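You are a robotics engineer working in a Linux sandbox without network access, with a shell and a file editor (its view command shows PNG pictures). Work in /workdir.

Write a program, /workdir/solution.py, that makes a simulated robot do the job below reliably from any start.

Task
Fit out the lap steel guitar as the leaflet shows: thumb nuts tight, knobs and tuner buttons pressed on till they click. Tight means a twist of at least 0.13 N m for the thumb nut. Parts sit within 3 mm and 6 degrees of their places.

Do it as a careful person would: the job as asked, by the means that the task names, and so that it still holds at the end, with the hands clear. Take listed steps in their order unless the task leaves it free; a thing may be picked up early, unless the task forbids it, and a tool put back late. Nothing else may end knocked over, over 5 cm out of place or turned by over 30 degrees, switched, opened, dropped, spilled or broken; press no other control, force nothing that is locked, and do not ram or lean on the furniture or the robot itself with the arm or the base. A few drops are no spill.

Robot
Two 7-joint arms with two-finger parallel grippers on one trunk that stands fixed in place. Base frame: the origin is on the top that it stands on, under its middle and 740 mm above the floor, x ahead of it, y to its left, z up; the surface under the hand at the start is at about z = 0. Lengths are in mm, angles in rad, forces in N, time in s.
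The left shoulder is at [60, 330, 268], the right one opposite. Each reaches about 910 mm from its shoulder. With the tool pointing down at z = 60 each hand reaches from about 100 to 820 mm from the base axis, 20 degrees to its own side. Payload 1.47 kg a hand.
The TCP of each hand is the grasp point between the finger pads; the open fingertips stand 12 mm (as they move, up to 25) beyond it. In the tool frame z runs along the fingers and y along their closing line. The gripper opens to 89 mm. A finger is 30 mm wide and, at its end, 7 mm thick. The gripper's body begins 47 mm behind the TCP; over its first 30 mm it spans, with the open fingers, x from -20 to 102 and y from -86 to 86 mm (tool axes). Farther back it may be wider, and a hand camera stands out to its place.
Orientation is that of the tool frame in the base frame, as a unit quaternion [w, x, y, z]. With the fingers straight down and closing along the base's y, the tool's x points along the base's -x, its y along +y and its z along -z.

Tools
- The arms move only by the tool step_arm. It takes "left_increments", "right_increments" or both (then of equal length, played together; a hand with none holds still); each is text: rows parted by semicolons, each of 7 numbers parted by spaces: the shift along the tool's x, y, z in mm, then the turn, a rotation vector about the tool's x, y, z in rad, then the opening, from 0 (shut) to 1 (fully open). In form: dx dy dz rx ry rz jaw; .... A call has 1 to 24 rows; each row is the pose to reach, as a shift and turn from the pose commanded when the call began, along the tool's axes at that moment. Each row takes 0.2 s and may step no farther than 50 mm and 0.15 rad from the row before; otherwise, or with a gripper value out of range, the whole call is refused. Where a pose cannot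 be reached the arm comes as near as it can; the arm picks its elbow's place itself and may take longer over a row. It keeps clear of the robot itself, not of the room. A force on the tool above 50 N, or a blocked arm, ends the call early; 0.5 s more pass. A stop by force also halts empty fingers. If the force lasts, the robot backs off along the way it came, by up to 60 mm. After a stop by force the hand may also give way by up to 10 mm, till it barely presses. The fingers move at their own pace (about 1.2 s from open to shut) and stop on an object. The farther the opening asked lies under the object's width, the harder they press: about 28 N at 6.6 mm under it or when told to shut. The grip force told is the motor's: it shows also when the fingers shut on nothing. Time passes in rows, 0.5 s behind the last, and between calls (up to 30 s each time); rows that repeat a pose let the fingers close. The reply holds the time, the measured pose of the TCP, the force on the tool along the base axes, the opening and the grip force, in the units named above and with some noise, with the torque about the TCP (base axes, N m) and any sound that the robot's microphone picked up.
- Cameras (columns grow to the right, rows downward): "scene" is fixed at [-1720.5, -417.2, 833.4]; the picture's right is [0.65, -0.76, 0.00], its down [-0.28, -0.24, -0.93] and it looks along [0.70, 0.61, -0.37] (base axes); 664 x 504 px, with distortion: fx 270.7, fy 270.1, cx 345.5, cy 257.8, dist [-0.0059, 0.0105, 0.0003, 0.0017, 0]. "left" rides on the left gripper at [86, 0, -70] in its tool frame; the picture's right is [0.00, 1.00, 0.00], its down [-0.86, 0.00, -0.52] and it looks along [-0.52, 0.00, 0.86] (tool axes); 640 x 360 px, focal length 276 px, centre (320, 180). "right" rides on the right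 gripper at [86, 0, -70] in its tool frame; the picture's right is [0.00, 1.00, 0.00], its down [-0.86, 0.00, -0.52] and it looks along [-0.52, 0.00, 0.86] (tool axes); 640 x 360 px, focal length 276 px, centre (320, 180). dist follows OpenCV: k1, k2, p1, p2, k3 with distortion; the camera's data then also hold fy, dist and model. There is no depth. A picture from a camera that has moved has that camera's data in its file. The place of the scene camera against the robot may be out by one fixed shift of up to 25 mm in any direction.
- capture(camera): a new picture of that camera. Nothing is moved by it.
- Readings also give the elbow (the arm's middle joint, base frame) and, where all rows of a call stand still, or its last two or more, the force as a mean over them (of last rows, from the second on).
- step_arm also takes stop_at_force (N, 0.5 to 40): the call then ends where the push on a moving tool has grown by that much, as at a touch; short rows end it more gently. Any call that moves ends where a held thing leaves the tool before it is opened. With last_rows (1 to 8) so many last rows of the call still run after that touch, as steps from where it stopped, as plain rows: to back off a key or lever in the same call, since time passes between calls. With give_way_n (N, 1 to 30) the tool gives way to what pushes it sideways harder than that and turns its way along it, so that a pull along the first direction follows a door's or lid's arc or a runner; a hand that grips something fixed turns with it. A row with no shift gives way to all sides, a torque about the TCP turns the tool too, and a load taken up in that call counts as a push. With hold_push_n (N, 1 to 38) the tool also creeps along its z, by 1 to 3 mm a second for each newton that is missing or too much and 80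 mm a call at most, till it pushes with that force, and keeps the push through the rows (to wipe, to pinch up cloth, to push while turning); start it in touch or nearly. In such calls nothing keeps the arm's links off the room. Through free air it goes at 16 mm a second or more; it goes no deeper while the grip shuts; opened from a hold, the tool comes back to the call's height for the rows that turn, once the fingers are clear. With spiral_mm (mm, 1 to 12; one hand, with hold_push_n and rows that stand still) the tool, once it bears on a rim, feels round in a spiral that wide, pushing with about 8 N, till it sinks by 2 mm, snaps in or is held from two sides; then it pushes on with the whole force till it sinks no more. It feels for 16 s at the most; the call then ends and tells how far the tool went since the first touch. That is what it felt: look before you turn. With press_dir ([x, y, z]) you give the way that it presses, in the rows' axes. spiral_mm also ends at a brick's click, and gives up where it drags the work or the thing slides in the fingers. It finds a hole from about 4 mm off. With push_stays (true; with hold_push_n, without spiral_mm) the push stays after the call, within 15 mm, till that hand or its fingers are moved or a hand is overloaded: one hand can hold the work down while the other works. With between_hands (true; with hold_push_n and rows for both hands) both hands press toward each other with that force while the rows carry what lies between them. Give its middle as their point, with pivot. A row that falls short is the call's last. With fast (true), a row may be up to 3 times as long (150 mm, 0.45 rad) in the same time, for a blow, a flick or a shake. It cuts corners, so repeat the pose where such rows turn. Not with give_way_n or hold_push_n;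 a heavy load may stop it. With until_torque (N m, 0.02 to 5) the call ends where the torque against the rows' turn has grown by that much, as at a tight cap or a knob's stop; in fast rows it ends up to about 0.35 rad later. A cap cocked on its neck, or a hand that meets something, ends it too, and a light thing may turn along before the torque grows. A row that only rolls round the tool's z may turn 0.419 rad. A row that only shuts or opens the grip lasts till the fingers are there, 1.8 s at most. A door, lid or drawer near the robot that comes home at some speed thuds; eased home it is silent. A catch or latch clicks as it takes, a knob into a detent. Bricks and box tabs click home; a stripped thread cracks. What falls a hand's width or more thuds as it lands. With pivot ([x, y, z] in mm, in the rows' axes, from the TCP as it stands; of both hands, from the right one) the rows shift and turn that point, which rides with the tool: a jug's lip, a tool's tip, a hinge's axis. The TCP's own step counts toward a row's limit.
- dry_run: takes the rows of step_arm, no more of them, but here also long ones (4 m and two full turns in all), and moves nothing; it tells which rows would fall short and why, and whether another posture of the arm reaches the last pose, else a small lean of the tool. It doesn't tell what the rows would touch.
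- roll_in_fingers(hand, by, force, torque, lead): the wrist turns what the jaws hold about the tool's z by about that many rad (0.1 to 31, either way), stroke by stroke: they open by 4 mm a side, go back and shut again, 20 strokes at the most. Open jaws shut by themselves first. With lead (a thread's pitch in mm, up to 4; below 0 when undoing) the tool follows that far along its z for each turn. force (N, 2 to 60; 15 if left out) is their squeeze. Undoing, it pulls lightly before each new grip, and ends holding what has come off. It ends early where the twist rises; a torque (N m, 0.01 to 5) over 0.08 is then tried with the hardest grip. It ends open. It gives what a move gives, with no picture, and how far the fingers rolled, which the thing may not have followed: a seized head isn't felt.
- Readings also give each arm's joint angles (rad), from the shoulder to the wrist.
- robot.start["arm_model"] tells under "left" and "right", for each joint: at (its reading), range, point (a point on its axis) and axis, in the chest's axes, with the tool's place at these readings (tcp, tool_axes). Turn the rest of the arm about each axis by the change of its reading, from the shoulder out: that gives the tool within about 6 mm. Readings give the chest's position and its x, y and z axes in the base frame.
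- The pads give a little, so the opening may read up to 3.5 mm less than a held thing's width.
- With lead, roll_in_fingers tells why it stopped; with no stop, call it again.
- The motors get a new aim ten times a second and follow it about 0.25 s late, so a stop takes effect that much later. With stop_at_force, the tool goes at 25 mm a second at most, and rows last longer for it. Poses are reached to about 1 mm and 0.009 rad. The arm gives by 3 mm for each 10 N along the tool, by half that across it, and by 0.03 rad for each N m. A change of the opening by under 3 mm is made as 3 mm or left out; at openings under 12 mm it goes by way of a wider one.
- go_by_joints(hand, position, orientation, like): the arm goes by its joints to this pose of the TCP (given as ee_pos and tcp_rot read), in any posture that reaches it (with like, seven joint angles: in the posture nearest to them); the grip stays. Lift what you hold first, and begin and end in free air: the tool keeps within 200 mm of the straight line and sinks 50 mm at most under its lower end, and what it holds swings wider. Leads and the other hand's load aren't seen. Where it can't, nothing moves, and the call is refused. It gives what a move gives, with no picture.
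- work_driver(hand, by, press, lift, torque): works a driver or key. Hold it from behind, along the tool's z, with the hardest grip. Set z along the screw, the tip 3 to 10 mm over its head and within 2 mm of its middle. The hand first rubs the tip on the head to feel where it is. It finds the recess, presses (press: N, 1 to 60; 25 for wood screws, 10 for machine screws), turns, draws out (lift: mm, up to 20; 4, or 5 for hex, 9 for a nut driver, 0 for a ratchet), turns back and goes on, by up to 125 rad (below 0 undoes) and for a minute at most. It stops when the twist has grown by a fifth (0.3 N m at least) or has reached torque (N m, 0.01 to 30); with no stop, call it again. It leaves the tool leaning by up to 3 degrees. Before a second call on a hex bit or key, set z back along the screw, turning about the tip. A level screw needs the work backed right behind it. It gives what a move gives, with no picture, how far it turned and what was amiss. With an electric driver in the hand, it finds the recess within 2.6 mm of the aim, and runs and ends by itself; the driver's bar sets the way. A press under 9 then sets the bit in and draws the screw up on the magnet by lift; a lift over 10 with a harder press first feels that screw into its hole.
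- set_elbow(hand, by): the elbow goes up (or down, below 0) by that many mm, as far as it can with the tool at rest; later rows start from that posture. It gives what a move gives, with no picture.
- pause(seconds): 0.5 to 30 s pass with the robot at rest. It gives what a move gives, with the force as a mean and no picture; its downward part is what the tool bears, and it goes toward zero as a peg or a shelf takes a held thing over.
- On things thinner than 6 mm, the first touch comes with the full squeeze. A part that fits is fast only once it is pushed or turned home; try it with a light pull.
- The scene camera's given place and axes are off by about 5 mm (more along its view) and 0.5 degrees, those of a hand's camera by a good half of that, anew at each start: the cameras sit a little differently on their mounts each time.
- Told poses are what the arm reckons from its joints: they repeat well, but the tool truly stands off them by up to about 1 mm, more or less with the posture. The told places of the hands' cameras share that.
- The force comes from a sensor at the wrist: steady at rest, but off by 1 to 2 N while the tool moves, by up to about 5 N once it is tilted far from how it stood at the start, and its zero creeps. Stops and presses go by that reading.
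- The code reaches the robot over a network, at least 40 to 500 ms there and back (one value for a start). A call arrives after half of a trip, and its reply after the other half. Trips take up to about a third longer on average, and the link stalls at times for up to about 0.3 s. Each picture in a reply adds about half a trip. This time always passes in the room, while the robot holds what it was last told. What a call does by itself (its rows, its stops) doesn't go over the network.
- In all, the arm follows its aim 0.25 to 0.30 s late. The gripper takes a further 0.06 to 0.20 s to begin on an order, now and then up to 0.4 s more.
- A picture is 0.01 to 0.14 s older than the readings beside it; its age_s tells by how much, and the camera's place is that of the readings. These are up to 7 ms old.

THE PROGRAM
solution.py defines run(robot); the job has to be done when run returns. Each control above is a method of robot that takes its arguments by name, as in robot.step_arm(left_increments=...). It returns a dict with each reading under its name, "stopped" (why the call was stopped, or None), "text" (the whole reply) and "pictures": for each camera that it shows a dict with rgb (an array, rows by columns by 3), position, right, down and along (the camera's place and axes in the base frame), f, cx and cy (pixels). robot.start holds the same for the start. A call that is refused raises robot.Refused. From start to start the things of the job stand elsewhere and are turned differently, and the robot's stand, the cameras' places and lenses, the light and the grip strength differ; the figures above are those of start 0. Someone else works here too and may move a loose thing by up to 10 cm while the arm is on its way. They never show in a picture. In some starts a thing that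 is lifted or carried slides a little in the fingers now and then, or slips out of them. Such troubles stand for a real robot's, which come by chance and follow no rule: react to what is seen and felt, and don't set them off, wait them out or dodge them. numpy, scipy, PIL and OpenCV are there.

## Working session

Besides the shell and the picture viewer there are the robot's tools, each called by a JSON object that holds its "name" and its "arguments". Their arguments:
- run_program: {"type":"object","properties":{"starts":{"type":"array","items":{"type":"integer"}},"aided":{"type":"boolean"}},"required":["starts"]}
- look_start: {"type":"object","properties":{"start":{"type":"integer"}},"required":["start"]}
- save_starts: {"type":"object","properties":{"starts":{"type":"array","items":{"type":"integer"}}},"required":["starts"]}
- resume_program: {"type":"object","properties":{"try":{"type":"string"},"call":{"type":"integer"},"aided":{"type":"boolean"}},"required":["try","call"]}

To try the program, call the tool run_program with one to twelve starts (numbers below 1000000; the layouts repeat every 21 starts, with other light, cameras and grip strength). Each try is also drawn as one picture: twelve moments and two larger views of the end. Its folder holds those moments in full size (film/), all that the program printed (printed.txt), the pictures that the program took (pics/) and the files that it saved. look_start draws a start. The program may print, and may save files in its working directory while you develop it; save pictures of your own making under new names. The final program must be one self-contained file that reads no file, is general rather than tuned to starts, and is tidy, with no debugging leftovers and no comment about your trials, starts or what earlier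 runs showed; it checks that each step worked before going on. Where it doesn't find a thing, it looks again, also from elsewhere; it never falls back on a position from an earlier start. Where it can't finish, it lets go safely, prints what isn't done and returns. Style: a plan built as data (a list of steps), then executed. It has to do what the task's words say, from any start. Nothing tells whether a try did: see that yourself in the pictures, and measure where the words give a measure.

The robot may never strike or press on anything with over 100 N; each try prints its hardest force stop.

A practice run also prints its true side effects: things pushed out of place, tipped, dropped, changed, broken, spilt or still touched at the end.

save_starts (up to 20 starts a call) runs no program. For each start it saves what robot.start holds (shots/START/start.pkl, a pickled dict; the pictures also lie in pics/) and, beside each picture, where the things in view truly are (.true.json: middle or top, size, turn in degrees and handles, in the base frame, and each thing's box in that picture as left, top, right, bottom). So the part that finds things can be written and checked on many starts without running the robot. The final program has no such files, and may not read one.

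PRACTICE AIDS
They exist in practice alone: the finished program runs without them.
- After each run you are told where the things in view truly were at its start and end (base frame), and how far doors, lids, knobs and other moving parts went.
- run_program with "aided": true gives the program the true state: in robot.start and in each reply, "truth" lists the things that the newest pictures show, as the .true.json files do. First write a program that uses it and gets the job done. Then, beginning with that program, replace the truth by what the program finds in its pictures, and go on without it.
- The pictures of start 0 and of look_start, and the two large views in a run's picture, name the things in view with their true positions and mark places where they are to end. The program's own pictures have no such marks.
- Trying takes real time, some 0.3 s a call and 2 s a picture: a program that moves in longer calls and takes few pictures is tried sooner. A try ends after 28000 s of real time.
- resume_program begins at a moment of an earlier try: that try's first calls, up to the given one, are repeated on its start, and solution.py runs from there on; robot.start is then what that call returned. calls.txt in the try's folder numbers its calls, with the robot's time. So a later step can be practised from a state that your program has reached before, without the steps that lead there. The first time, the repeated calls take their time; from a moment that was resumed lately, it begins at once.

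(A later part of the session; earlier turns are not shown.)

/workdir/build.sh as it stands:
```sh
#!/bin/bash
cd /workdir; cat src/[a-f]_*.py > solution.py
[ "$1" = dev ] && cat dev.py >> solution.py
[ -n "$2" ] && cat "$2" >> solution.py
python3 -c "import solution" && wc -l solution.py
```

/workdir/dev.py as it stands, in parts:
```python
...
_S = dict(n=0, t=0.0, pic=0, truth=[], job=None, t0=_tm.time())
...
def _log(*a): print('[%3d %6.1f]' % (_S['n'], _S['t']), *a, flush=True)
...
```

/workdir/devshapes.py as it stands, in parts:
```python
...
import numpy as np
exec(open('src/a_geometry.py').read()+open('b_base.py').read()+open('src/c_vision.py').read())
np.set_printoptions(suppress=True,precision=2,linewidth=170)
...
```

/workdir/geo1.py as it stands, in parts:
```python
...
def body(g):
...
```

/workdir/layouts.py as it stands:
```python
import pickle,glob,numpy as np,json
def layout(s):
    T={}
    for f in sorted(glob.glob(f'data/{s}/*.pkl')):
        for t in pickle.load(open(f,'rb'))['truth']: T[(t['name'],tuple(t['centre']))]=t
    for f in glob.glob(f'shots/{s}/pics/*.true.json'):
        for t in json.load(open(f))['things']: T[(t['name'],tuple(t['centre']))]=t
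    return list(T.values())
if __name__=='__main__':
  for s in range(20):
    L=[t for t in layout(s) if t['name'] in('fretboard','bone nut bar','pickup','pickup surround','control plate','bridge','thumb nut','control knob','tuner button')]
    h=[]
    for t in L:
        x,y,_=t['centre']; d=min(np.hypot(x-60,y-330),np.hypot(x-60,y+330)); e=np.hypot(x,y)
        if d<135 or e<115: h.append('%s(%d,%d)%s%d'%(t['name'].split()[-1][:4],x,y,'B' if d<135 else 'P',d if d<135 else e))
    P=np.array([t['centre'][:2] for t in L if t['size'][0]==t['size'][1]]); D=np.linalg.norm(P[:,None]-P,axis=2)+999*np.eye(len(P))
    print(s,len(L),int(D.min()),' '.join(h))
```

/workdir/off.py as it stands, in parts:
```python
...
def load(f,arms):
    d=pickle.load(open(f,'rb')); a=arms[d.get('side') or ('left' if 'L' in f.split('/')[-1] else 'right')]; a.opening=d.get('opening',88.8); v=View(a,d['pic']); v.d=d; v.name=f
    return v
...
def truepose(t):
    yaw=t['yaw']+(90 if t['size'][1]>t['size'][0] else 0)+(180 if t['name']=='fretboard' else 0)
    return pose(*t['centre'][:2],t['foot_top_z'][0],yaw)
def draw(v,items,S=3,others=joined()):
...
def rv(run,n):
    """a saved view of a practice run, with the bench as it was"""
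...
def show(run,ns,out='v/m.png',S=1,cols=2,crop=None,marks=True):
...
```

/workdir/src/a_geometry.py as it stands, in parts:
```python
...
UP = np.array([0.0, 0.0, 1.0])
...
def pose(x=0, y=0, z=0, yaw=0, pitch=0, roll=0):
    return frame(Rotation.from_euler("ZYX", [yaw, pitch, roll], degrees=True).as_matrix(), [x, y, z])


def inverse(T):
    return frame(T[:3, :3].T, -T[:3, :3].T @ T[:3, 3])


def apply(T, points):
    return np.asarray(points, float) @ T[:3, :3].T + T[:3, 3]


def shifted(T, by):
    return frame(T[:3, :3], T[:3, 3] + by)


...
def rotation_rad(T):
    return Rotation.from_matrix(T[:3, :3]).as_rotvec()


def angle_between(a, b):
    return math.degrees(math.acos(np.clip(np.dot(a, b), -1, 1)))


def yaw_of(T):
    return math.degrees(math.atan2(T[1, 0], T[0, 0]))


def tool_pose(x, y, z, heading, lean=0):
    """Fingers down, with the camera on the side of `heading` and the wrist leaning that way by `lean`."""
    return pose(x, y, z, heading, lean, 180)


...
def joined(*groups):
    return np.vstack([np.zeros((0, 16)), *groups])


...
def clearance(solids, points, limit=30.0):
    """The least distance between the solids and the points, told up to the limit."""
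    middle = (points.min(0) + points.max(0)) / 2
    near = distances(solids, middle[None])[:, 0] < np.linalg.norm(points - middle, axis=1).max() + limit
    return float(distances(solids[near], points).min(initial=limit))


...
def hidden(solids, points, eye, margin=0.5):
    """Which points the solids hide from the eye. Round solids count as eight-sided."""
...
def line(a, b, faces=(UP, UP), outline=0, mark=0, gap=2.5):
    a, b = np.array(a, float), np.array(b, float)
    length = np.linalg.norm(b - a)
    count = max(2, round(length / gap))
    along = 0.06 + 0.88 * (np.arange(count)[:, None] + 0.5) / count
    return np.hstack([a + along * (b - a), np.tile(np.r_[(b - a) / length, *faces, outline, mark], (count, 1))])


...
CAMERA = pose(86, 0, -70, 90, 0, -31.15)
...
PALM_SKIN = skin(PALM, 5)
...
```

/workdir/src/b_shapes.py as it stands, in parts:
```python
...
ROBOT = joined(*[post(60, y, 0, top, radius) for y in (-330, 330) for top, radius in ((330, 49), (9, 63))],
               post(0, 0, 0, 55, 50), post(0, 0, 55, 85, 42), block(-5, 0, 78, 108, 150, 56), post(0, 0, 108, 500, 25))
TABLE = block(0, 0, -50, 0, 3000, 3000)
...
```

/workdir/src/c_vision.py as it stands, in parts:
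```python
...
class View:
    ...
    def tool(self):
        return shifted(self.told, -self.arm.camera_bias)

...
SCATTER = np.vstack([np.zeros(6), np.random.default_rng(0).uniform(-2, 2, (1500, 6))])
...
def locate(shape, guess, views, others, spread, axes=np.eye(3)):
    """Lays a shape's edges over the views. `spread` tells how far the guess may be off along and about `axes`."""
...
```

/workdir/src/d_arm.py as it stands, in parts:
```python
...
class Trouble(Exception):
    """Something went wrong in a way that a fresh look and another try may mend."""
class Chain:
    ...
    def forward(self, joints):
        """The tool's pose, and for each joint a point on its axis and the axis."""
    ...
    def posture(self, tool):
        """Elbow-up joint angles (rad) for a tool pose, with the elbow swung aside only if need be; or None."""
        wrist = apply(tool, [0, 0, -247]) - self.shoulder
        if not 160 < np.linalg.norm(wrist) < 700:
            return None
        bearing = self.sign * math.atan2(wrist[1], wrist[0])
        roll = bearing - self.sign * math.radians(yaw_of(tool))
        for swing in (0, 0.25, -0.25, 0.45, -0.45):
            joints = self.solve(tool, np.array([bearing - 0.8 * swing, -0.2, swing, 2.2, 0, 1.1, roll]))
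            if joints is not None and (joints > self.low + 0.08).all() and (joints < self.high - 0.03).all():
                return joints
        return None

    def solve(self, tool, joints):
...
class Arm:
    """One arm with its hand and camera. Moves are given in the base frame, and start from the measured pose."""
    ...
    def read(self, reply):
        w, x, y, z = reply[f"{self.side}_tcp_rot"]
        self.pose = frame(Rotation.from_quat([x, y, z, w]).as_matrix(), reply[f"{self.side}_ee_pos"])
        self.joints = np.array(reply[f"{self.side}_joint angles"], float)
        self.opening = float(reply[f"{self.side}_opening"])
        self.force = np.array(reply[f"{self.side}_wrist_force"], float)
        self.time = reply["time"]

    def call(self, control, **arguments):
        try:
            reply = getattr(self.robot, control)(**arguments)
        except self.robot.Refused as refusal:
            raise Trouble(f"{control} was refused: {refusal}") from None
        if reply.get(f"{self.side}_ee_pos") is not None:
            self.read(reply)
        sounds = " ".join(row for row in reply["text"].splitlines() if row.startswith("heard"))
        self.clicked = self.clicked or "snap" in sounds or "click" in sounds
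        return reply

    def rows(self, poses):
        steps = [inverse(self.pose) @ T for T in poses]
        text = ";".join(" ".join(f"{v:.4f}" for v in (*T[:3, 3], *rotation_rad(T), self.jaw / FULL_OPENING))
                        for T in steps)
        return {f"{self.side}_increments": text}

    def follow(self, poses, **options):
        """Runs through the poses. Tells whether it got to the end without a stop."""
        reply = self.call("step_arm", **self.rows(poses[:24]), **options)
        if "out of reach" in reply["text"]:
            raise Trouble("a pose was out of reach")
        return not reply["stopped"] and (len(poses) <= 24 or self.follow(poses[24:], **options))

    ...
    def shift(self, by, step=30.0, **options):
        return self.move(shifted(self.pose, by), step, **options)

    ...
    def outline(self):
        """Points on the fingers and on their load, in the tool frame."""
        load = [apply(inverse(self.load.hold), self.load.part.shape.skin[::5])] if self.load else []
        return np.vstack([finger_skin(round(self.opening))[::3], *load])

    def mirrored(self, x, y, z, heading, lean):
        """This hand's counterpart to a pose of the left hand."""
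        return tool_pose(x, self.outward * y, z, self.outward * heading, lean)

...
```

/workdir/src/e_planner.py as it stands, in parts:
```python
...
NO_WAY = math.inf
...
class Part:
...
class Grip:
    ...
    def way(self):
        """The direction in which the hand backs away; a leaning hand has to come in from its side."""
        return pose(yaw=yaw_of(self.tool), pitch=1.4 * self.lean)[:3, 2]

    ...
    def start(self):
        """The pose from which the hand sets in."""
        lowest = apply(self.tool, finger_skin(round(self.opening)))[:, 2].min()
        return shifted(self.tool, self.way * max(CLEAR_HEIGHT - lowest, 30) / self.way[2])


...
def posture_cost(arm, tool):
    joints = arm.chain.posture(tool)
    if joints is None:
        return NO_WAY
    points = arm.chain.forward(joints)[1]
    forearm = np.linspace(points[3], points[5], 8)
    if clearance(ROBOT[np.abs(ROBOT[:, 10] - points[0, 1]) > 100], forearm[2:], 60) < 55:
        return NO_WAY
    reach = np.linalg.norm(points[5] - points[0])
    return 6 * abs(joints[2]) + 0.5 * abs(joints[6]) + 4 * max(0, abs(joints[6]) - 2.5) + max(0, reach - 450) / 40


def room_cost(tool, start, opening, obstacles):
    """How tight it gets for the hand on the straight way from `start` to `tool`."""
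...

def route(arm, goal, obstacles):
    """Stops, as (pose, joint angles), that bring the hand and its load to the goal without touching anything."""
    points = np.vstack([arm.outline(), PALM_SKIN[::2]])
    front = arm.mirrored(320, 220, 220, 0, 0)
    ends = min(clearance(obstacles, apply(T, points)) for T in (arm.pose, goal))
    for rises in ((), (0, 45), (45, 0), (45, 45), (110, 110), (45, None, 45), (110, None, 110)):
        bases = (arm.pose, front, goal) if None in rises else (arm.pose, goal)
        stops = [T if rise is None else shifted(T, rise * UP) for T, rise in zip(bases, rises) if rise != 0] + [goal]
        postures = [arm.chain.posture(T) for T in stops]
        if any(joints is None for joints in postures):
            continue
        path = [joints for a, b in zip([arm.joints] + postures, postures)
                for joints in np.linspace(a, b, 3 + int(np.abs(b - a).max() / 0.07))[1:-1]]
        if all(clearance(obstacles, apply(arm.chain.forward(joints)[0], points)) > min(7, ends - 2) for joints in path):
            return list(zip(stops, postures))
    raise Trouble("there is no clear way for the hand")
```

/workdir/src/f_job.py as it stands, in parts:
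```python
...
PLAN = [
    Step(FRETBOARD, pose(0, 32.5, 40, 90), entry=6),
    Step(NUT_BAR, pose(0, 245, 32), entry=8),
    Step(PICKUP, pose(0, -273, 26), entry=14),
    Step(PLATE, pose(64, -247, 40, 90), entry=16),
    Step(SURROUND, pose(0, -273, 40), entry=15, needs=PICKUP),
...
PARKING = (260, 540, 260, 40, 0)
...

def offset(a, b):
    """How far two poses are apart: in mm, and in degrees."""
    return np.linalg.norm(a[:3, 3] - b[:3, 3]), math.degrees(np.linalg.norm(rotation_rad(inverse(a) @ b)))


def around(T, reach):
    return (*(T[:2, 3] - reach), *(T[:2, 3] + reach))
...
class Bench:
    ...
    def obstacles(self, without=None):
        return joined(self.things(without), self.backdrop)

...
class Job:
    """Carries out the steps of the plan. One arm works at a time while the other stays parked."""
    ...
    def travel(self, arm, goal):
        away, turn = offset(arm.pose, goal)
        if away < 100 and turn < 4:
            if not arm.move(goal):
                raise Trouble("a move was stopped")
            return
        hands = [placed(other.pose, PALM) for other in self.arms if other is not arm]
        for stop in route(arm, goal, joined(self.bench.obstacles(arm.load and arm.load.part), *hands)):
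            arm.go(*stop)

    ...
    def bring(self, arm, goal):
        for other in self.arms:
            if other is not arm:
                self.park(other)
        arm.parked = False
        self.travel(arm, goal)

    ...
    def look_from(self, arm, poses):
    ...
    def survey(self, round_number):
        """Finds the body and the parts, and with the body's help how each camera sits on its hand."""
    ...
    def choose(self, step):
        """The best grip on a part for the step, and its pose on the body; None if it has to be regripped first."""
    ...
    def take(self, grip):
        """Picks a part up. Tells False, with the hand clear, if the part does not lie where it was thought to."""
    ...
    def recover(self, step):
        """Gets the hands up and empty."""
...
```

View /workdir/v/m.png

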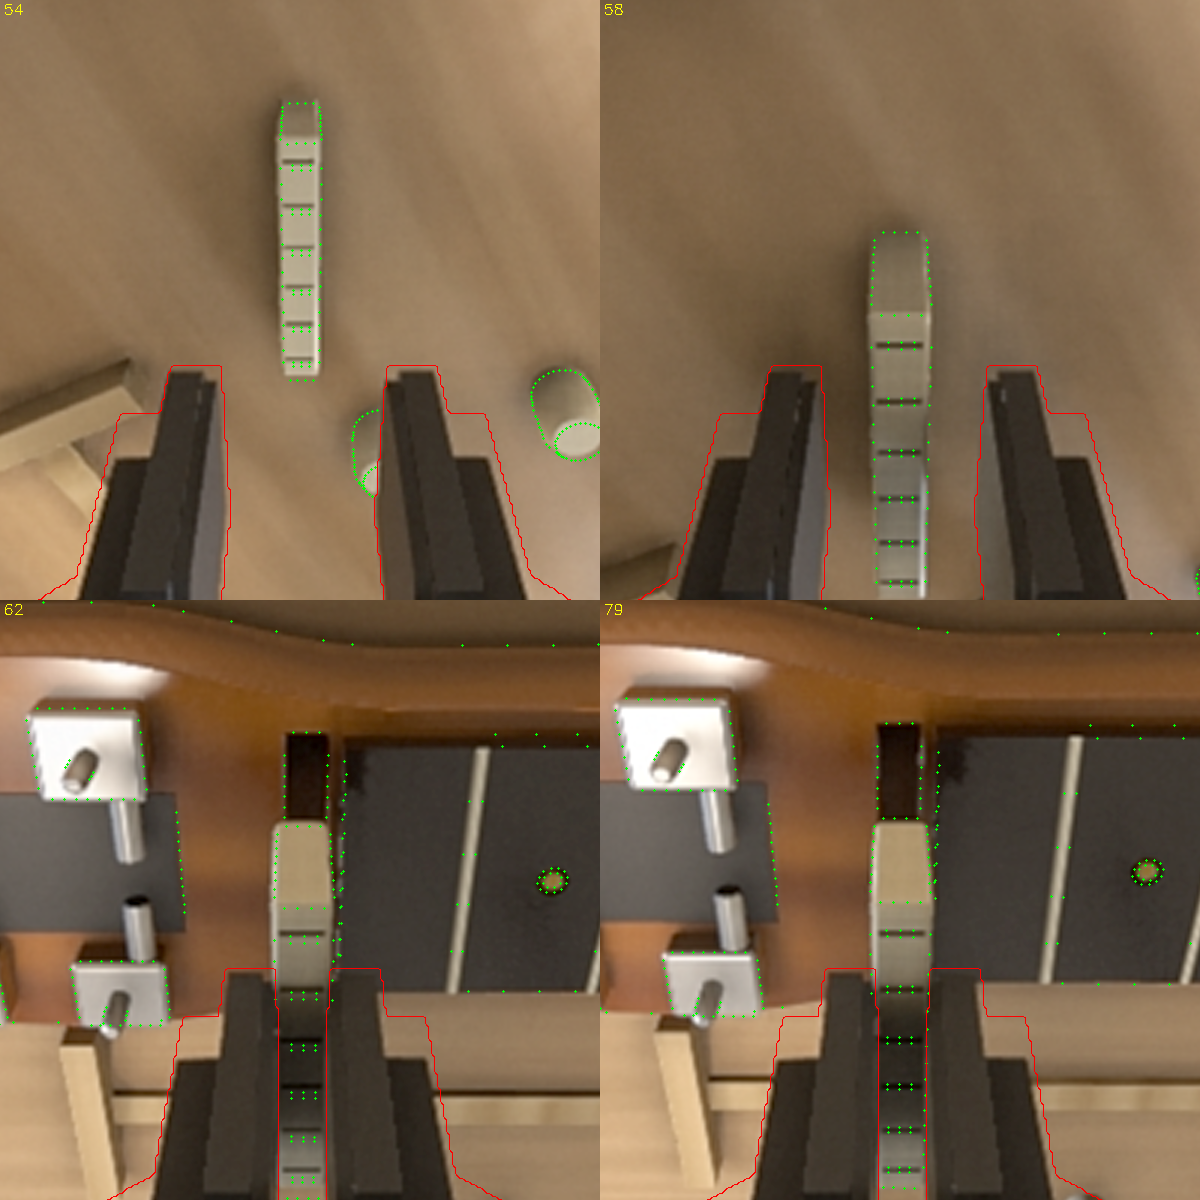

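```bash
cd /workdir; cat t_plan.py; cat > t_hold.py <<'E'
from off import *
import re
# true in-hand displacement against the hold that was believed before each look
for run in sorted(glob.glob('runs/02[1-3]*')):
    out=[]
    for f in sorted(glob.glob(run+'/v*.pkl')):
        d=pickle.load(open(f,'rb'))
        if not d['load']: continue
        v=rv(run[5:],d['n']); p=v.held; L=[t for t in d['truth'] if t['name']==p.shape.name]
        if not L: continue
        c=apply(p.pose,p.shape.middle); t=min(L,key=lambda t:np.linalg.norm(c-t['centre']))
        e=(np.array(t['centre'])-c)@v.tool[:3,:3]
        s=locate(p.shape,p.pose,[v],joined(),[0.7,0.3,0.4,0.2,0.7,0.3],v.tool[:3,:3]); dd=(apply(s.pose,p.shape.middle)-c)@v.tool[:3,:3]
        tilt=angle_between(p.pose[:3,2],UP)
        if np.abs(e).max()>1.3 or abs(t['tilt']-tilt)>1.5: print(run[5:],d['n'],p.shape.name,'true',e.round(1),'tilt',t['tilt'],'believed %.1f'%tilt,'| fit %.2f'%s.fit,dd.round(1),(np.degrees(rotation_rad(s.pose@inverse(p.pose)))@v.tool[:3,:3]).round(1))
        else: out.append(dd)
    print(run,len(out),'nominal d mean',np.mean(out,0).round(2),'sd',np.std(out,0).round(2))
E
python3 t_hold.py
```

```text
from off import *
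import types
SEQ=[(FRETBOARD,pose(0,32.5,40,90)),(NUT_BAR,pose(0,245,32)),(PICKUP,pose(0,-273,26)),(PLATE,pose(64,-247,40,90)),(SURROUND,pose(0,-273,40)),(BRIDGE,pose(0,-337,40))]+[(THUMB_NUT,pose(x,y,52)) for x,y in STUDS]+[(KNOB,pose(x,y,45)) for x,y in POTS]+[(BUTTON,pose(x,y,49)) for x,y in TUNERS]
for s in map(int,sys.argv[1:]) if sys.argv[1:] else range(20):
    rob=types.SimpleNamespace(start=pickle.load(open(f'shots/{s}/start.pkl','rb'))); arms=[Arm(rob,k) for k in('left','right')]
    B=CAL[s][0]; parts=[Part(SH[t['name']],truepose(t)) for t in layout(s) if t['name'] in SH]
    fixed=joined(ROBOT,placed(B,joined(BODY.solids,BACKDROP)),placed(B@pose(-42,515,0,8),BYSTANDERS[0].solids),placed(B@pose(-42,-525),BYSTANDERS[1].solids),*[placed(shifted(p.pose,-12*UP),p.shape.stand) for p in parts if p.shape.stand is not None]); done=[]; out=[]; t0=time.time()
    obs=lambda w:joined(fixed,*[p.solids for p in parts+done if p is not w])
    for sh,seat in SEQ:
        seat=B@seat
        for k in range(2):
            c,g,goal=min((best_grip([g for a in arms for g in possible_grips(a,p)],seat,obs(p),12 if sh.round else 25) for p in parts if p.shape is sh),key=lambda r:r[0],default=(NO_WAY,None,None))
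            if g is None: out.append('**%s NONE'%sh.name); break
            txt='%s:%s%.0f'%(sh.name.split()[-1][:4],g.arm.side[0],c)+(' L%d'%g.lean if g.lean else '')+(' end' if g.width!=sh.size[1] else '')+(' o%d'%(g.hold@pose(z=fingertip(g.width)))[0,3] if not sh.round and g.cost>.1 else '')+(' n' if g.opening<min(88,g.width+15) else '')
            if goal is not None: out.append(txt); parts.remove(g.part); done.append(Part(sh,goal)); break
            T=free_spot(g,arms,seat,obs(g.part),(100,-400,340,400)); out.append(txt+' ->'+('**NOSPOT' if T is None else '(%d,%d)'%tuple(T[:2,3])))
            if T is None: break
            g.part.pose=T
    print(s,'%.0fs'%(time.time()-t0),' | '.join(out),flush=True)
021_start0 45 fretboard true [-1.4 -0.7 -0.3] tilt 0 believed 0.1 | fit 0.86 [-0.5 -0.1  0.2] [ 0.   0.1 -0.2]
runs/021_start0 10 nominal d mean [-0.25  0.12  0.01] sd [0.24 0.22 0.25]
022_start1 554 tuner button true [-1.7 -0.3 -0.3] tilt 0 believed 0.1 | fit 0.82 [-0.8  0.1  0. ] [ 0.   0.2 -0. ]
runs/022_start1 21 nominal d mean [-0.34  0.11  0.07] sd [0.41 0.07 0.21]
022_start2 430 tuner button true [-1.5 -0.7  0.3] tilt 0 believed 0.3 | fit 0.76 [-0.6 -0.2  0.1] [-0.1  0.1  0. ]
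022_start2 448 tuner button true [-1.2  0.  -1.9] tilt 0 believed 0.1 | fit 0.72 [-1.3 -0.2 -0.5] [ 0.1  0.7 -0. ]
runs/022_start2 21 nominal d mean [-0.31 -0.02 -0.  ] sd [0.28 0.29 0.31]
runs/023_start10 13 nominal d mean [-0.1   0.31 -0.04] sd [0.19 0.2  0.15]
023_start3 200 control knob true [-86.3   2.8 106. ] tilt 0 believed 22.8 | fit 0.09 [0.2 0.  0.1] [ 0.  -0.2 -0. ]
023_start3 202 control knob true [-15.7   0.   87.2] tilt 0 believed 1.2 | fit 0.20 [-1.3 -0.1 -0.4] [-0.   0.2  0. ]
023_start3 206 control knob true [ 0.7  0.4 -1.3] tilt 0 believed 1.2 | fit 0.72 [-0.1  0.4 -0.4] [-0.   0.4 -0. ]
runs/023_start3 23 nominal d mean [-0.28  0.11  0.05] sd [0.41 0.1  0.22]
023_start4 441 tuner button true [ 0.2 -0.1 -2.7] tilt 1 believed 0.0 | fit 0.76 [-1.3  0.1 -1. ] [ 0.1  0.7 -0. ]
runs/023_start4 22 nominal d mean [-0.1   0.08  0.1 ] sd [0.27 0.08 0.15]
023_start5 388 tuner button true [ 1.6  0.3 -1.2] tilt 0 believed 0.0 | fit 0.82 [ 0.3 -0.2 -0.2] [ 0.  0. -0.]
runs/023_start5 19 nominal d mean [-0.17 -0.12 -0.01] sd [0.29 0.27 0.12]
023_start6 45 fretboard true [-2.1 -0.2 -0.1] tilt 0 believed 0.2 | fit 0.89 [-0.5 -0.3  0.5] [ 0.1 -0.1  0.1]
023_start6 62 bone nut bar true [-1.5 -0.7  2.7] tilt 0 believed 0.0 | fit 0.79 [ 1.1 -0.4  0.7] [-0.   1.2  0.1]
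023_start6 70 bone nut bar true [-2.8 -0.4  1.7] tilt 1 believed 0.2 | fit 0.80 [-0.2 -0.1  0.2] [0.  0.  0.1]
023_start6 79 bone nut bar true [-2.   0.5  1.8] tilt 1 believed 0.1 | fit 0.81 [-0.1 -0.   0.1] [ 0.  -0.1  0.1]
023_start6 89 bone nut bar true [-1.4 -0.4  1.6] tilt 4 believed 0.5 | fit 0.71 [-0.3 -0.2  0.2] [-0.   0.1 -0.3]
023_start6 91 bone nut bar true [-1.  -0.2  1.1] tilt 5 believed 0.4 | fit 0.74 [-0.1 -0.   0.1] [ 0.  -0.  -0.2]
023_start6 113 pickup true [ 0.2 -0.4  3.5] tilt 1 believed 0.2 | fit 0.69 [1.5 0.7 1.7] [ 0.1  1.6 -0.1]
023_start6 168 bridge true [0.8 0.  2.4] tilt 2 believed 0.1 | fit 0.67 [0.8 0.7 0.8] [-0.  -0.9 -0.1]
023_start6 188 control knob true [-1.  -1.4  0.9] tilt 0 believed 0.1 | fit 0.68 [-0.3 -0.3  0.1] [ 0.  -0.3 -0. ]
023_start6 340 tuner button true [-1.4 -0.2  0.5] tilt 0 believed 0.4 | fit 0.71 [-0.8 -0.4  0.3] [-0.1 -0.7  0. ]
023_start6 438 tuner button true [-1.9 -0.2  1. ] tilt 0 believed 0.0 | fit 0.76 [-0.5 -0.1  0.5] [-0.1  0.1  0. ]
runs/023_start6 13 nominal d mean [-0.39  0.03  0.1 ] sd [0.24 0.44 0.23]
023_start7 137 bridge true [-2.5 -1.2 -1.6] tilt 0 believed 0.4 | fit 0.74 [-1.  -0.2 -0.5] [-0.   0.   0.1]
023_start7 229 thumb nut true [ 1.4  0.5 -0.5] tilt 0 believed 0.1 | fit 0.81 [-0.3 -0.1  0.2] [-0.  -0.1  0. ]
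023_start7 326 tuner button true [-1.6 -0.1 -0.7] tilt 0 believed 0.1 | fit 0.80 [-0.6 -0.2 -0.1] [0.  0.7 0. ]
runs/023_start7 13 nominal d mean [-0.17 -0.05 -0.02] sd [0.4  0.1  0.36]
023_start8 158 bridge true [ 0.2  0.1 -0.3] tilt 2 believed 0.4 | fit 0.70 [-0.2  0.  -0.3] [-0.  -1.8 -0.1]
023_start8 366 tuner button true [-1.5  0.6 -0.6] tilt 0 believed 0.2 | fit 0.81 [-0.3 -0.1 -0.4] [0.  0.2 0. ]
023_start8 444 tuner button true [ 27.3 -56.4  67.1] tilt 0 believed 0.0 | fit 0.06 [-0.4 -0.  -0.1] [-0.  0.  0.]
023_start8 446 tuner button true [ 27.3 -56.1  75.8] tilt 0 believed 0.0 | fit 0.05 [ 0. -0. -0.] [-0.  0. -0.]
023_start8 464 tuner button true [ 1.4 -0.2 -0.7] tilt 0 believed 0.2 | fit 0.92 [ 0.1  0.  -0.1] [ 0.  -0.3 -0. ]
runs/023_start8 20 nominal d mean [-0.29  0.19 -0.07] sd [0.21 0.26 0.2 ]
023_start9 102 control plate true [-1.6  0.1  0.1] tilt 0 believed 0.1 | fit 0.77 [-0.6  0.5 -0.1] [-0.  -0.6 -0.2]
023_start9 173 thumb nut true [ 1.3  1.1 -0.2] tilt 0 believed 0.3 | fit 0.86 [-0.1  0.5  0. ] [-0.  0.  0.]
runs/023_start9 14 nominal d mean [-0.42  0.24  0.02] sd [0.23 0.28 0.22]
```

```bash
cd /workdir; ls runs/023_start10/v1[01]*; python3 -c "
from off import *
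show('023_start10',[17,19],S=1,cols=2)
v=rv('023_start10',113)
for p in v.b.loose: print(p.shape.name,p.pose[:3,3],yaw_of(p.pose))
print(v.b.body.pose[:3,3])
"
```

```text
runs/023_start10/v100.pkl
runs/023_start10/v104.pkl
runs/023_start10/v113.pkl
runs/023_start10/v116.pkl
pickup surround [ 245.79 -264.1    -0.05] 88.64469235547251
bridge [ 226.71 -389.25   -0.  ] 94.50551804481312
control knob [ 192.18 -109.5     0.02] 3.6779498693062595e-05
control knob [ 139.95 -160.59    0.01] 1.0603676122090115e-05
thumb nut [ 178.88 -359.13   -0.  ] -1.3852101792861867e-06
thumb nut [ 283.79 -468.5     0.  ] -6.549634972866805e-06
tuner button [103.73 -44.8    0.01] 1.064039290839275e-05
tuner button [89.68 37.31  0.  ] -3.655386219227753e-07
tuner button [147.88  44.73  -0.  ] 9.952645238771588e-06
tuner button [101.01 208.3   -0.  ] 4.315714336543801e-06
tuner button [118.12 156.99  -0.  ] -3.5618731764194957e-07
tuner button [165.04 237.34   0.  ] 1.0677544618016168e-06
[371.61 -44.85   0.3 ]
```

View /workdir/v/m.png

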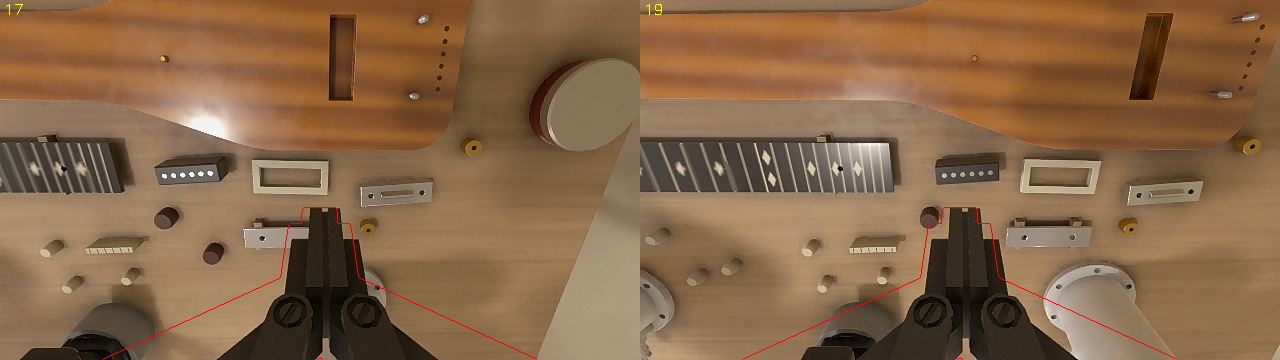

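```bash
cd /workdir; grep -B3 "no clear way" runs/023_start{3,8,9}/printed.txt | grep -E "choose|no clear" | cut -c1-210; cat > t_k.py <<'E'
from off import *
import types
rob=types.SimpleNamespace(start=pickle.load(open(f'shots/10/start.pkl','rb'))); L,R=[Arm(rob,k) for k in('left','right')]
c=R.chain; print(c.low,c.high); T,p,a=c.forward(np.zeros(7)); print(p,a,T)
def dev(arm,A,B):
    qa,qb=arm.chain.posture(A),arm.chain.posture(B)
    P=np.array([arm.chain.forward(q)[0][:3,3] for q in np.linspace(qa,qb,21)]); u=(P[-1]-P[0]); u/=np.linalg.norm(u)
    return np.linalg.norm(np.cross(P-P[0],u),axis=1).max().round(), (min(P[0,2],P[-1,2])-P[:,2].min()).round()
for arm,t in [(R,(95.5,157.9,100,90)),(L,(168.6,-248.5,100,-89.5)),(R,(210,285,100,90)),(R,(200.7,40.6,100,75)),(L,(111,-165,100,-90)),(L,(178,-77,100,-75)),(L,(203,-232,100,-15)),(R,(103,188,100,75)),(R,(350,330,125,0))]:
    print(arm.side,t,dev(arm,arm.mirrored(*PARKING),tool_pose(*t)))
for d in (160,170,180,190,200,210,220):
    tool=tool_pose(60+d,-330,28,0); out=[]
    for sw in (0,.25,.45,.7,.95,1.2):
        q=c.solve(tool,np.array([-0.8*sw,-.2,sw,2.2,0,1.1,0.])); out.append(None if q is None else np.minimum(q-c.low,c.high-q).min().round(2))
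    print(d,out,q)
E
python3 t_k.py
```

```text
runs/023_start3/printed.txt-[416  580.3]   choose left tuner button at (37.4 229.7 0.0 y-0.0 t0.0) tool (32.1 220.6 30.7 y-120.0 t25.0) lean 25 w 16 open 32 RELAY 
runs/023_start3/printed.txt:[416  580.3]   ! take there is no clear way for the hand
runs/023_start3/printed.txt:Trouble with the tuner button at (-28, 321) on the body: there is no clear way for the hand.
runs/023_start8/printed.txt-[484  693.6]   choose left tuner button at (39.0 163.2 -0.0 y-0.0 t0.0) tool (34.4 158.6 32.1 y-135.0 t15.0) lean 15 w 16 open 32 RELAY 
runs/023_start8/printed.txt:[484  693.6]   ! take there is no clear way for the hand
runs/023_start8/printed.txt:Trouble with the tuner button at (-28, 285) on the body: there is no clear way for the hand.
runs/023_start9/printed.txt-[164  271.9]   choose right thumb nut at (11.0 -214.1 0.0 y-0.0 t0.0) tool (5.7 -204.9 30.0 y120.0 t25.0) lean 25 w 18 open 34 RELAY 
runs/023_start9/printed.txt:[164  271.9]   ! take there is no clear way for the hand
runs/023_start9/printed.txt:Trouble with the thumb nut at (-30, -337) on the body: there is no clear way for the hand.
runs/023_start9/printed.txt-[164  271.9]   choose right thumb nut at (11.0 -214.1 0.0 y-0.0 t0.0) tool (1.8 -208.8 30.0 y150.0 t25.0) lean 25 w 18 open 34 RELAY 
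runs/023_start9/printed.txt:[164  271.9]   ! take there is no clear way for the hand
runs/023_start9/printed.txt:Trouble with the thumb nut at (-30, -337) on the body: there is no clear way for the hand.
[-3.05 -2.02 -3.05 -0.05 -3.05 -1.66 -3.05] [3.05 2.06 3.05 3.16 3.05 3.11 3.05]
[[  60.1  -330.    267.9 ]
 [  60.1  -330.    267.9 ]
 [  60.08 -330.04  560.94]
 [ 112.65 -330.01  560.94]
 [  35.15 -329.99  903.46]
 [  35.15 -329.99  903.46]
 [ -40.81 -329.99 1000.41]] [[ 0.  0.  1.]
 [ 0.  1.  0.]
 [-0.  0.  1.]
 [ 0.  1. -0.]
 [-0.  0.  1.]
 [ 0.  1. -0.]
 [-0.  0.  1.]] [[  -1.     -0.     -0.    -40.82]
 [   0.     -1.      0.   -330.  ]
 [  -0.      0.      1.   1150.21]
 [   0.      0.      0.      1.  ]]
right (95.5, 157.9, 100, 90) (np.float64(253.0), np.float64(0.0))
left (168.6, -248.5, 100, -89.5) (np.float64(275.0), np.float64(0.0))
right (210, 285, 100, 90) (np.float64(288.0), np.float64(0.0))
right (200.7, 40.6, 100, 75) (np.float64(176.0), np.float64(0.0))
left (111, -165, 100, -90) (np.float64(251.0), np.float64(0.0))
left (178, -77, 100, -75) (np.float64(196.0), np.float64(0.0))
left (203, -232, 100, -15) (np.float64(260.0), np.float64(0.0))
right (103, 188, 100, 75) (np.float64(264.0), np.float64(0.0))Traceback (most recent call last):
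  File "/workdir/t_k.py", line 10, in <module>
    print(arm.side,t,dev(arm,arm.mirrored(*PARKING),tool_pose(*t)))
                     ~~~^^^^^^^^^^^^^^^^^^^^^^^^^^^^^^^^^^^^^^^^^^
  File "/workdir/t_k.py", line 7, in dev
    P=np.array([arm.chain.forward(q)[0][:3,3] for q in np.linspace(qa,qb,21)]); u=(P[-1]-P[0]); u/=np.linalg.norm(u)
                                                       ~~~~~~~~~~~^^^^^^^^^^
    delta = np.subtract(stop, start, dtype=type(dt))
TypeError: unsupported operand type(s) for -: 'NoneType' and 'float'
```

```bash
cd /workdir; sed -i 's/,(R,(350,330,125,0))//' t_k.py; python3 t_k.py | tail -7; cat > t_r.py <<'E'
from off import *
import types
for run,n,side,t,prev in (('023_start3',416,'left',(32.1,220.6,30.7,-120,25),None),('023_start9',164,'right',(5.7,-204.9,30,120,25),None),('023_start8',484,'left',(34.4,158.6,32.1,-135,15),None)):
    s=int(run[9:]); rob=types.SimpleNamespace(start=pickle.load(open(f'shots/{s}/start.pkl','rb'))); arm=Arm(rob,side)
    n=max(int(f[-7:-4]) for f in glob.glob(f'runs/{run}/v*.pkl') if int(f[-7:-4])<=n); v=rv(run,n)
    tool=tool_pose(*t); way=pose(yaw=t[3],pitch=1.4*t[4])[:3,2]; start=shifted(tool,way*75/way[2])
    print(run,n,v.arm.side,v.tool[:3,3],yaw_of(v.tool),'start',start[:3,3],arm.chain.posture(start),arm.chain.posture(shifted(start,45*UP)),arm.chain.posture(shifted(start,110*UP)), clearance(ROBOT,apply(start,PALM_SKIN)))
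E
python3 t_r.py
```

```text
160 [np.float64(-0.18), np.float64(-0.18), np.float64(-0.16), np.float64(-0.14), np.float64(-0.12), np.float64(-0.09)] [-0.5  -1.14  1.2   3.25  1.25  1.1  -0.62]
170 [np.float64(-0.14), np.float64(-0.14), np.float64(-0.12), np.float64(-0.1), np.float64(-0.08), np.float64(-0.05)] [-0.58 -1.06  1.2   3.21  1.24  1.03 -0.66]
180 [np.float64(-0.11), np.float64(-0.1), np.float64(-0.09), np.float64(-0.07), np.float64(-0.04), np.float64(-0.01)] [-0.65 -0.97  1.2   3.17  1.22  0.96 -0.69]
190 [np.float64(-0.07), np.float64(-0.06), np.float64(-0.05), np.float64(-0.03), np.float64(-0.01), np.float64(0.02)] [-0.71 -0.9   1.2   3.14  1.2   0.9  -0.7 ]
200 [np.float64(-0.03), np.float64(-0.03), np.float64(-0.02), np.float64(0.0), np.float64(0.03), np.float64(0.06)] [-0.76 -0.83  1.2   3.1   1.17  0.84 -0.71]
210 [np.float64(0.0), np.float64(0.01), np.float64(0.02), np.float64(0.03), np.float64(0.06), np.float64(0.09)] [-0.8  -0.75  1.2   3.07  1.13  0.78 -0.71]
220 [np.float64(0.03), np.float64(0.04), np.float64(0.05), np.float64(0.06), np.float64(0.09), np.float64(0.12)] [-0.84 -0.69  1.2   3.04  1.09  0.73 -0.7 ]
023_start3 416 left [293.91 461.44 108.15] 29.731492415322897 start [  5.84 175.12 105.7 ] [ 1.97 -0.52  0.    2.87 -0.05  1.22 -0.09] [ 1.98 -0.62  0.    2.8  -0.05  1.4  -0.1 ] [ 1.98 -0.7   0.    2.65 -0.05  1.63 -0.11] 26.665833706061058
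023_start9 164 right [ 353.87 -332.43  112.33] -0.5218110573802663 start [ -20.56 -159.42  105.  ] [ 2.04 -0.4   0.    2.79 -0.03  1.19 -0.04] [ 2.04 -0.51  0.    2.72 -0.02  1.36 -0.04] [ 2.04 -0.59  0.    2.59 -0.02  1.58 -0.05] 23.96522232326598
023_start8 484 left [290.22  -0.42 230.03] -0.0014692765665056784 start [ 14.04 138.24 107.1 ] [ 1.92 -0.61  0.    2.92 -0.13  1.07 -0.36] [ 1.93 -0.71  0.    2.84 -0.11  1.25 -0.38] [ 1.93 -0.78  0.    2.69 -0.11  1.48 -0.4 ] 29.954847064047044
```

```bash
cd /workdir; cp -r src src_bak1
python3 - <<'E'
import re
def sub(f,a,b):
    s=open(f).read(); assert s.count(a)==1,(f,a,s.count(a)); open(f,'w').write(s.replace(a,b))
d='src/d_arm.py'; e='src/e_planner.py'; f='src/f_job.py'
sub(d,'''        for swing in (0, 0.25, -0.25, 0.45, -0.45):
            joints = self.solve(tool, np.array([bearing - 0.8 * swing, -0.2, swing, 2.2, 0, 1.1, roll]))
            if joints is not None and (joints > self.low + 0.08).all() and (joints < self.high - 0.03).all():
                return joints
        return None
''','''        for swing in (0, 0.3, -0.3, 0.7, -0.7, 1.1, -1.1):
            joints = self.solve(tool, np.array([bearing - 0.8 * swing, -0.2, swing, 2.2, 0, 1.1, roll]))
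            if joints is None or joints[3] > self.high[3] + 0.12:
                break
            if self.allows(joints):
                return joints
        return None

    def allows(self, joints):
        return (joints > self.low + 0.08).all() and (joints < self.high - 0.03).all()

    def sweep(self, a, b):
        """The tool's poses on the way from one posture to another."""
        return [self.forward(joints)[0] for joints in np.linspace(a, b, 3 + int(np.abs(b - a).max() / 0.07))]

    def legs(self, a, b):
        """Postures up to b, close enough to each other for the tool to keep near the straight line."""
        path = np.array([T[:3, 3] for T in self.sweep(a, b)])
        bow = np.linalg.norm(path - np.linspace(path[0], path[-1], len(path)), axis=1).max()
        if bow < 150 and path[:, 2].min() > min(path[0, 2], path[-1, 2]) - 30:
            return [b]
        return self.legs(a, (a + b) / 2) + self.legs((a + b) / 2, b)
''')
sub(d,'''        self.clicked = self.clicked or "snap" in sounds or "click" in sounds
''','''        self.clicked = self.clicked or "snap" in sounds or "click" in sounds
        if self.load and ("left the tool" in reply["text"] or not self.holds(self.load)):
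            raise Trouble("the part slipped out of the fingers")
''')
sub(d,'''    def rows(self, poses):''','''    def holds(self, grip):
        return self.opening > grip.width - 4.5

    def rows(self, poses):''')
sub(e,'''    reach = np.linalg.norm(points[5] - points[0])
    return 6 * abs(joints[2]) + 0.5 * abs(joints[6]) + 4 * max(0, abs(joints[6]) - 2.5) + max(0, reach - 450) / 40
''','''    from_other_arm = min(math.dist(p[:2], points[0, :2] * [1, -1]) for p in (tool[:3, 3], points[5]))
    if from_other_arm < 165:
        return NO_WAY
    reach = np.linalg.norm(points[5] - points[0])
    return (6 * abs(joints[2]) + 0.5 * abs(joints[6]) + 4 * max(0, abs(joints[6]) - 2.5) + max(0, reach - 450) / 40
            + max(0, 230 - from_other_arm) / 8)
''')
s=open(e).read(); i=s.index('def route(')
s=s[:i]+'''def route(arm, goal, obstacles):
    """Stops, as (pose, joint angles), that bring the hand and its load to the goal without touching anything."""
    chain, points = arm.chain, np.vstack([arm.outline(), PALM_SKIN[::2]])
    last = chain.posture(goal)
    if last is None:
        raise Trouble("a pose is out of reach")
    least = min(7, *[clearance(obstacles, apply(T, points)) - 2 for T in (arm.pose, goal)])
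    front = chain.posture(arm.mirrored(320, 220, 220, 0, 0))
    (off, onto), (high_off, high_onto) = ([chain.posture(shifted(T, rise * UP)) for T in (arm.pose, goal)]
                                          for rise in (45, 110))
    detours = [[], [onto], [off], [off, onto], [high_off, high_onto], [off, front, onto], [high_off, front, high_onto]]
    for i, swerve in enumerate(SCATTER[1:81] * [0.15, 0.15, 0.1, 0.1, 0.1, 0.25]):
        detours.append([off, (arm.joints if i % 2 else last) + np.r_[swerve, 0], onto if i % 2 else None])
    for detour in detours:
        postures = [arm.joints, *[joints for joints in detour if joints is not None and chain.allows(joints)], last]
        pairs = list(zip(postures, postures[1:]))
        if all(clearance(obstacles, apply(T, points)) > least for a, b in pairs for T in chain.sweep(a, b)[1:-1]):
            stops = [joints for a, b in pairs for joints in chain.legs(a, b)]
            return [(chain.forward(joints)[0], joints) for joints in stops[:-1]] + [(goal, last)]
    raise Trouble("there is no clear way for the hand")


def viewpoints(arm, point, distance, obstacles):
    """Up to three poses of the hand, at a distance from a point, from which its camera sees that from different sides."""
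    options = []
    for heading in range(0, 360, 30):
        for lean in (0, 20, -20):
            T = tool_pose(*point, heading, lean) @ pose(x=-15, z=-distance)
            if not hidden(obstacles, np.array([point]), (T @ CAMERA)[:3, 3])[0]:
                options.append((abs(lean) / 10 + posture_cost(arm, T) + room_cost(T, T, 0, obstacles), T))
    chosen = []
    for cost, T in sorted(options, key=lambda option: option[0]):
        if cost < NO_WAY and all(offset(T @ CAMERA, other @ CAMERA)[0] > 0.45 * (distance + 70) for other in chosen):
            chosen.append(T)
    return chosen[:3]
'''
open(e,'w').write(s)
sub(f,'''def offset(a, b):
    """How far two poses are apart: in mm, and in degrees."""
    return np.linalg.norm(a[:3, 3] - b[:3, 3]), math.degrees(np.linalg.norm(rotation_rad(inverse(a) @ b)))


''','')
sub('src/a_geometry.py','''def angle_between(''','''def offset(a, b):
    """How far two poses are apart: in mm, and in degrees."""
    return np.linalg.norm(a[:3, 3] - b[:3, 3]), math.degrees(np.linalg.norm(rotation_rad(inverse(a) @ b)))


def angle_between(''')
sub(f,'''        for stop in route(arm, goal, joined(self.bench.obstacles(arm.load and arm.load.part), *hands)):''','''        for stop in route(arm, goal, joined(TABLE, self.bench.obstacles(arm.load and arm.load.part), *hands)):''')
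E
cat > x_drop.py <<'E'
# practice: lets parts go on their way, and takes pictures of where they land
def _drops(self):
    self.survey(0); rng = np.random.default_rng(int(abs(self.bench.loose[0].pose[0, 3]) * 100)); b = self.bench
    order = [PLAN[i] for i in (1, 6, 8, 10, 2, 5, 11, 7, 9, 3, 12, 4, 13, 0)]
    for step in order:
        try:
            self.shunned = []
            grip, seat = self.choose(step)
            if not self.take(grip): continue
            arm = grip.arm; target = (b.body.pose @ step.seat)[:3, 3]; here = arm.pose[:3, 3]
            way = (target - here) * [1, 1, 0]; d = np.linalg.norm(way); way /= d; at = rng.uniform(0.35, 1) * d
            self.bring(arm, shifted(arm.pose, way * max(at - 60, 0) + UP * rng.uniform(0, 25)))
            rows = [shifted(arm.pose, way * rng.uniform(14, 15) * (i + 1)) for i in range(5)]
            b.loose.remove(grip.part); arm.load = None; arm.jaw = min(grip.width + 25, 88.8)
            arm.follow(rows); p = arm.pose[:3, 3] * [1, 1, 0] + [0, 0, 20]
            arm.shift(20 * UP)
            vs = self.look_from(arm, viewpoints(arm, p, 190, b.obstacles())); ns = [v.n for v in vs]
            L = [t for t in _S['truth'] if t['name'] == step.shape.name and not any(np.linalg.norm(apply(q.pose, q.shape.middle) - t['centre']) < 6 for q in b.loose + _fallen)]
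            t = min(L, key=lambda t: np.linalg.norm(p - t['centre']), default=None); nn = []
            if t:
                c = np.array(t['centre']); _fallen.append(Part(step.shape, pose(*(c - step.shape.middle))))
                nn = [v.n for v in self.look_from(arm, viewpoints(arm, c, 115, b.obstacles()))]
            _log('DROP', repr(dict(name=step.shape.name, at=p.round().tolist(), mid=ns, near=nn, truth=t and {k: t[k] for k in ('centre', 'size', 'yaw', 'tilt', 'foot_top_z')})))
        except Trouble as e:
            _log('trouble', e); self.recover(step)
    return []
_fallen = []
Job.work = _drops
_lk = Arm.look
def _lk2(arm):
    v = _lk(arm); v.n = _S['n']; return v
Arm.look = _lk2
E
./build.sh dev x_drop.py; time python3 t_plan.py 3 5 8 10
```

```text
1667 solution.py
3 20s fret:l17 L30 o6 | bar:l0 | pick:r1 | plat:l5 o-10 | surr:r4 o8 | brid:r11 L20 o2 n | nut:r4 | nut:r16 L35 ->(300,-325) | nut:r0 | knob:l15 L25 ->(175,-50) | knob:r0 | knob:r15 L25 ->(150,-25) | knob:r1 | butt:l1 | butt:l14 L15 ->(150,100) | butt:l0 | butt:l15 L25 ->(225,100) | butt:l1 | butt:l15 L25 ->(150,100) | butt:l0 | butt:l15 L25 ->(150,100) | butt:l0 | butt:l16 L35 ->(175,100) | butt:l0
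5 13s fret:l1 | bar:l0 | pick:r1 | plat:r5 o20 | surr:r1 | brid:r7 L20 o6 | nut:r4 | nut:r14 L15 ->(225,-150) | nut:r0 | knob:r0 | knob:r1 | butt:l0 | butt:l7 | butt:l14 L15 ->(175,100) | butt:l1 | butt:l14 L15 ->(150,100) | butt:l0 | butt:l15 L25 ->(175,100) | butt:l1 | butt:l16 L35 ->(175,100) | butt:l1
8 13s fret:r1 | bar:l0 | pick:r1 | plat:r9 o-20 | surr:r9 L20 o-6 | brid:r7 L20 o6 | nut:r0 | nut:r15 L25 ->(250,-175) | nut:r0 | knob:r0 | knob:r5 | butt:l0 | butt:l1 | butt:l1 | butt:l14 L15 ->(200,125) | butt:l0 | butt:r11 | butt:l15 L25 ->(200,125) | butt:l0
10 17s fret:r1 | bar:l0 | pick:r1 | plat:r21 L20 o-14 | surr:r17 L10 o-14 n | brid:r7 L20 o6 | nut:r0 | nut:r15 L25 ->(250,-175) | nut:r0 | knob:r0 | knob:r14 L15 ->(250,-175) | knob:r1 | butt:l0 | butt:l2 | butt:r12 | butt:r14 L15 ->(125,75) | butt:l0 | butt:l15 L25 ->(200,125) | butt:l1 | butt:l15 L25 ->(200,125) | butt:l0
real	1m4.087s
user	1m3.245s
sys	0m0.083s
```

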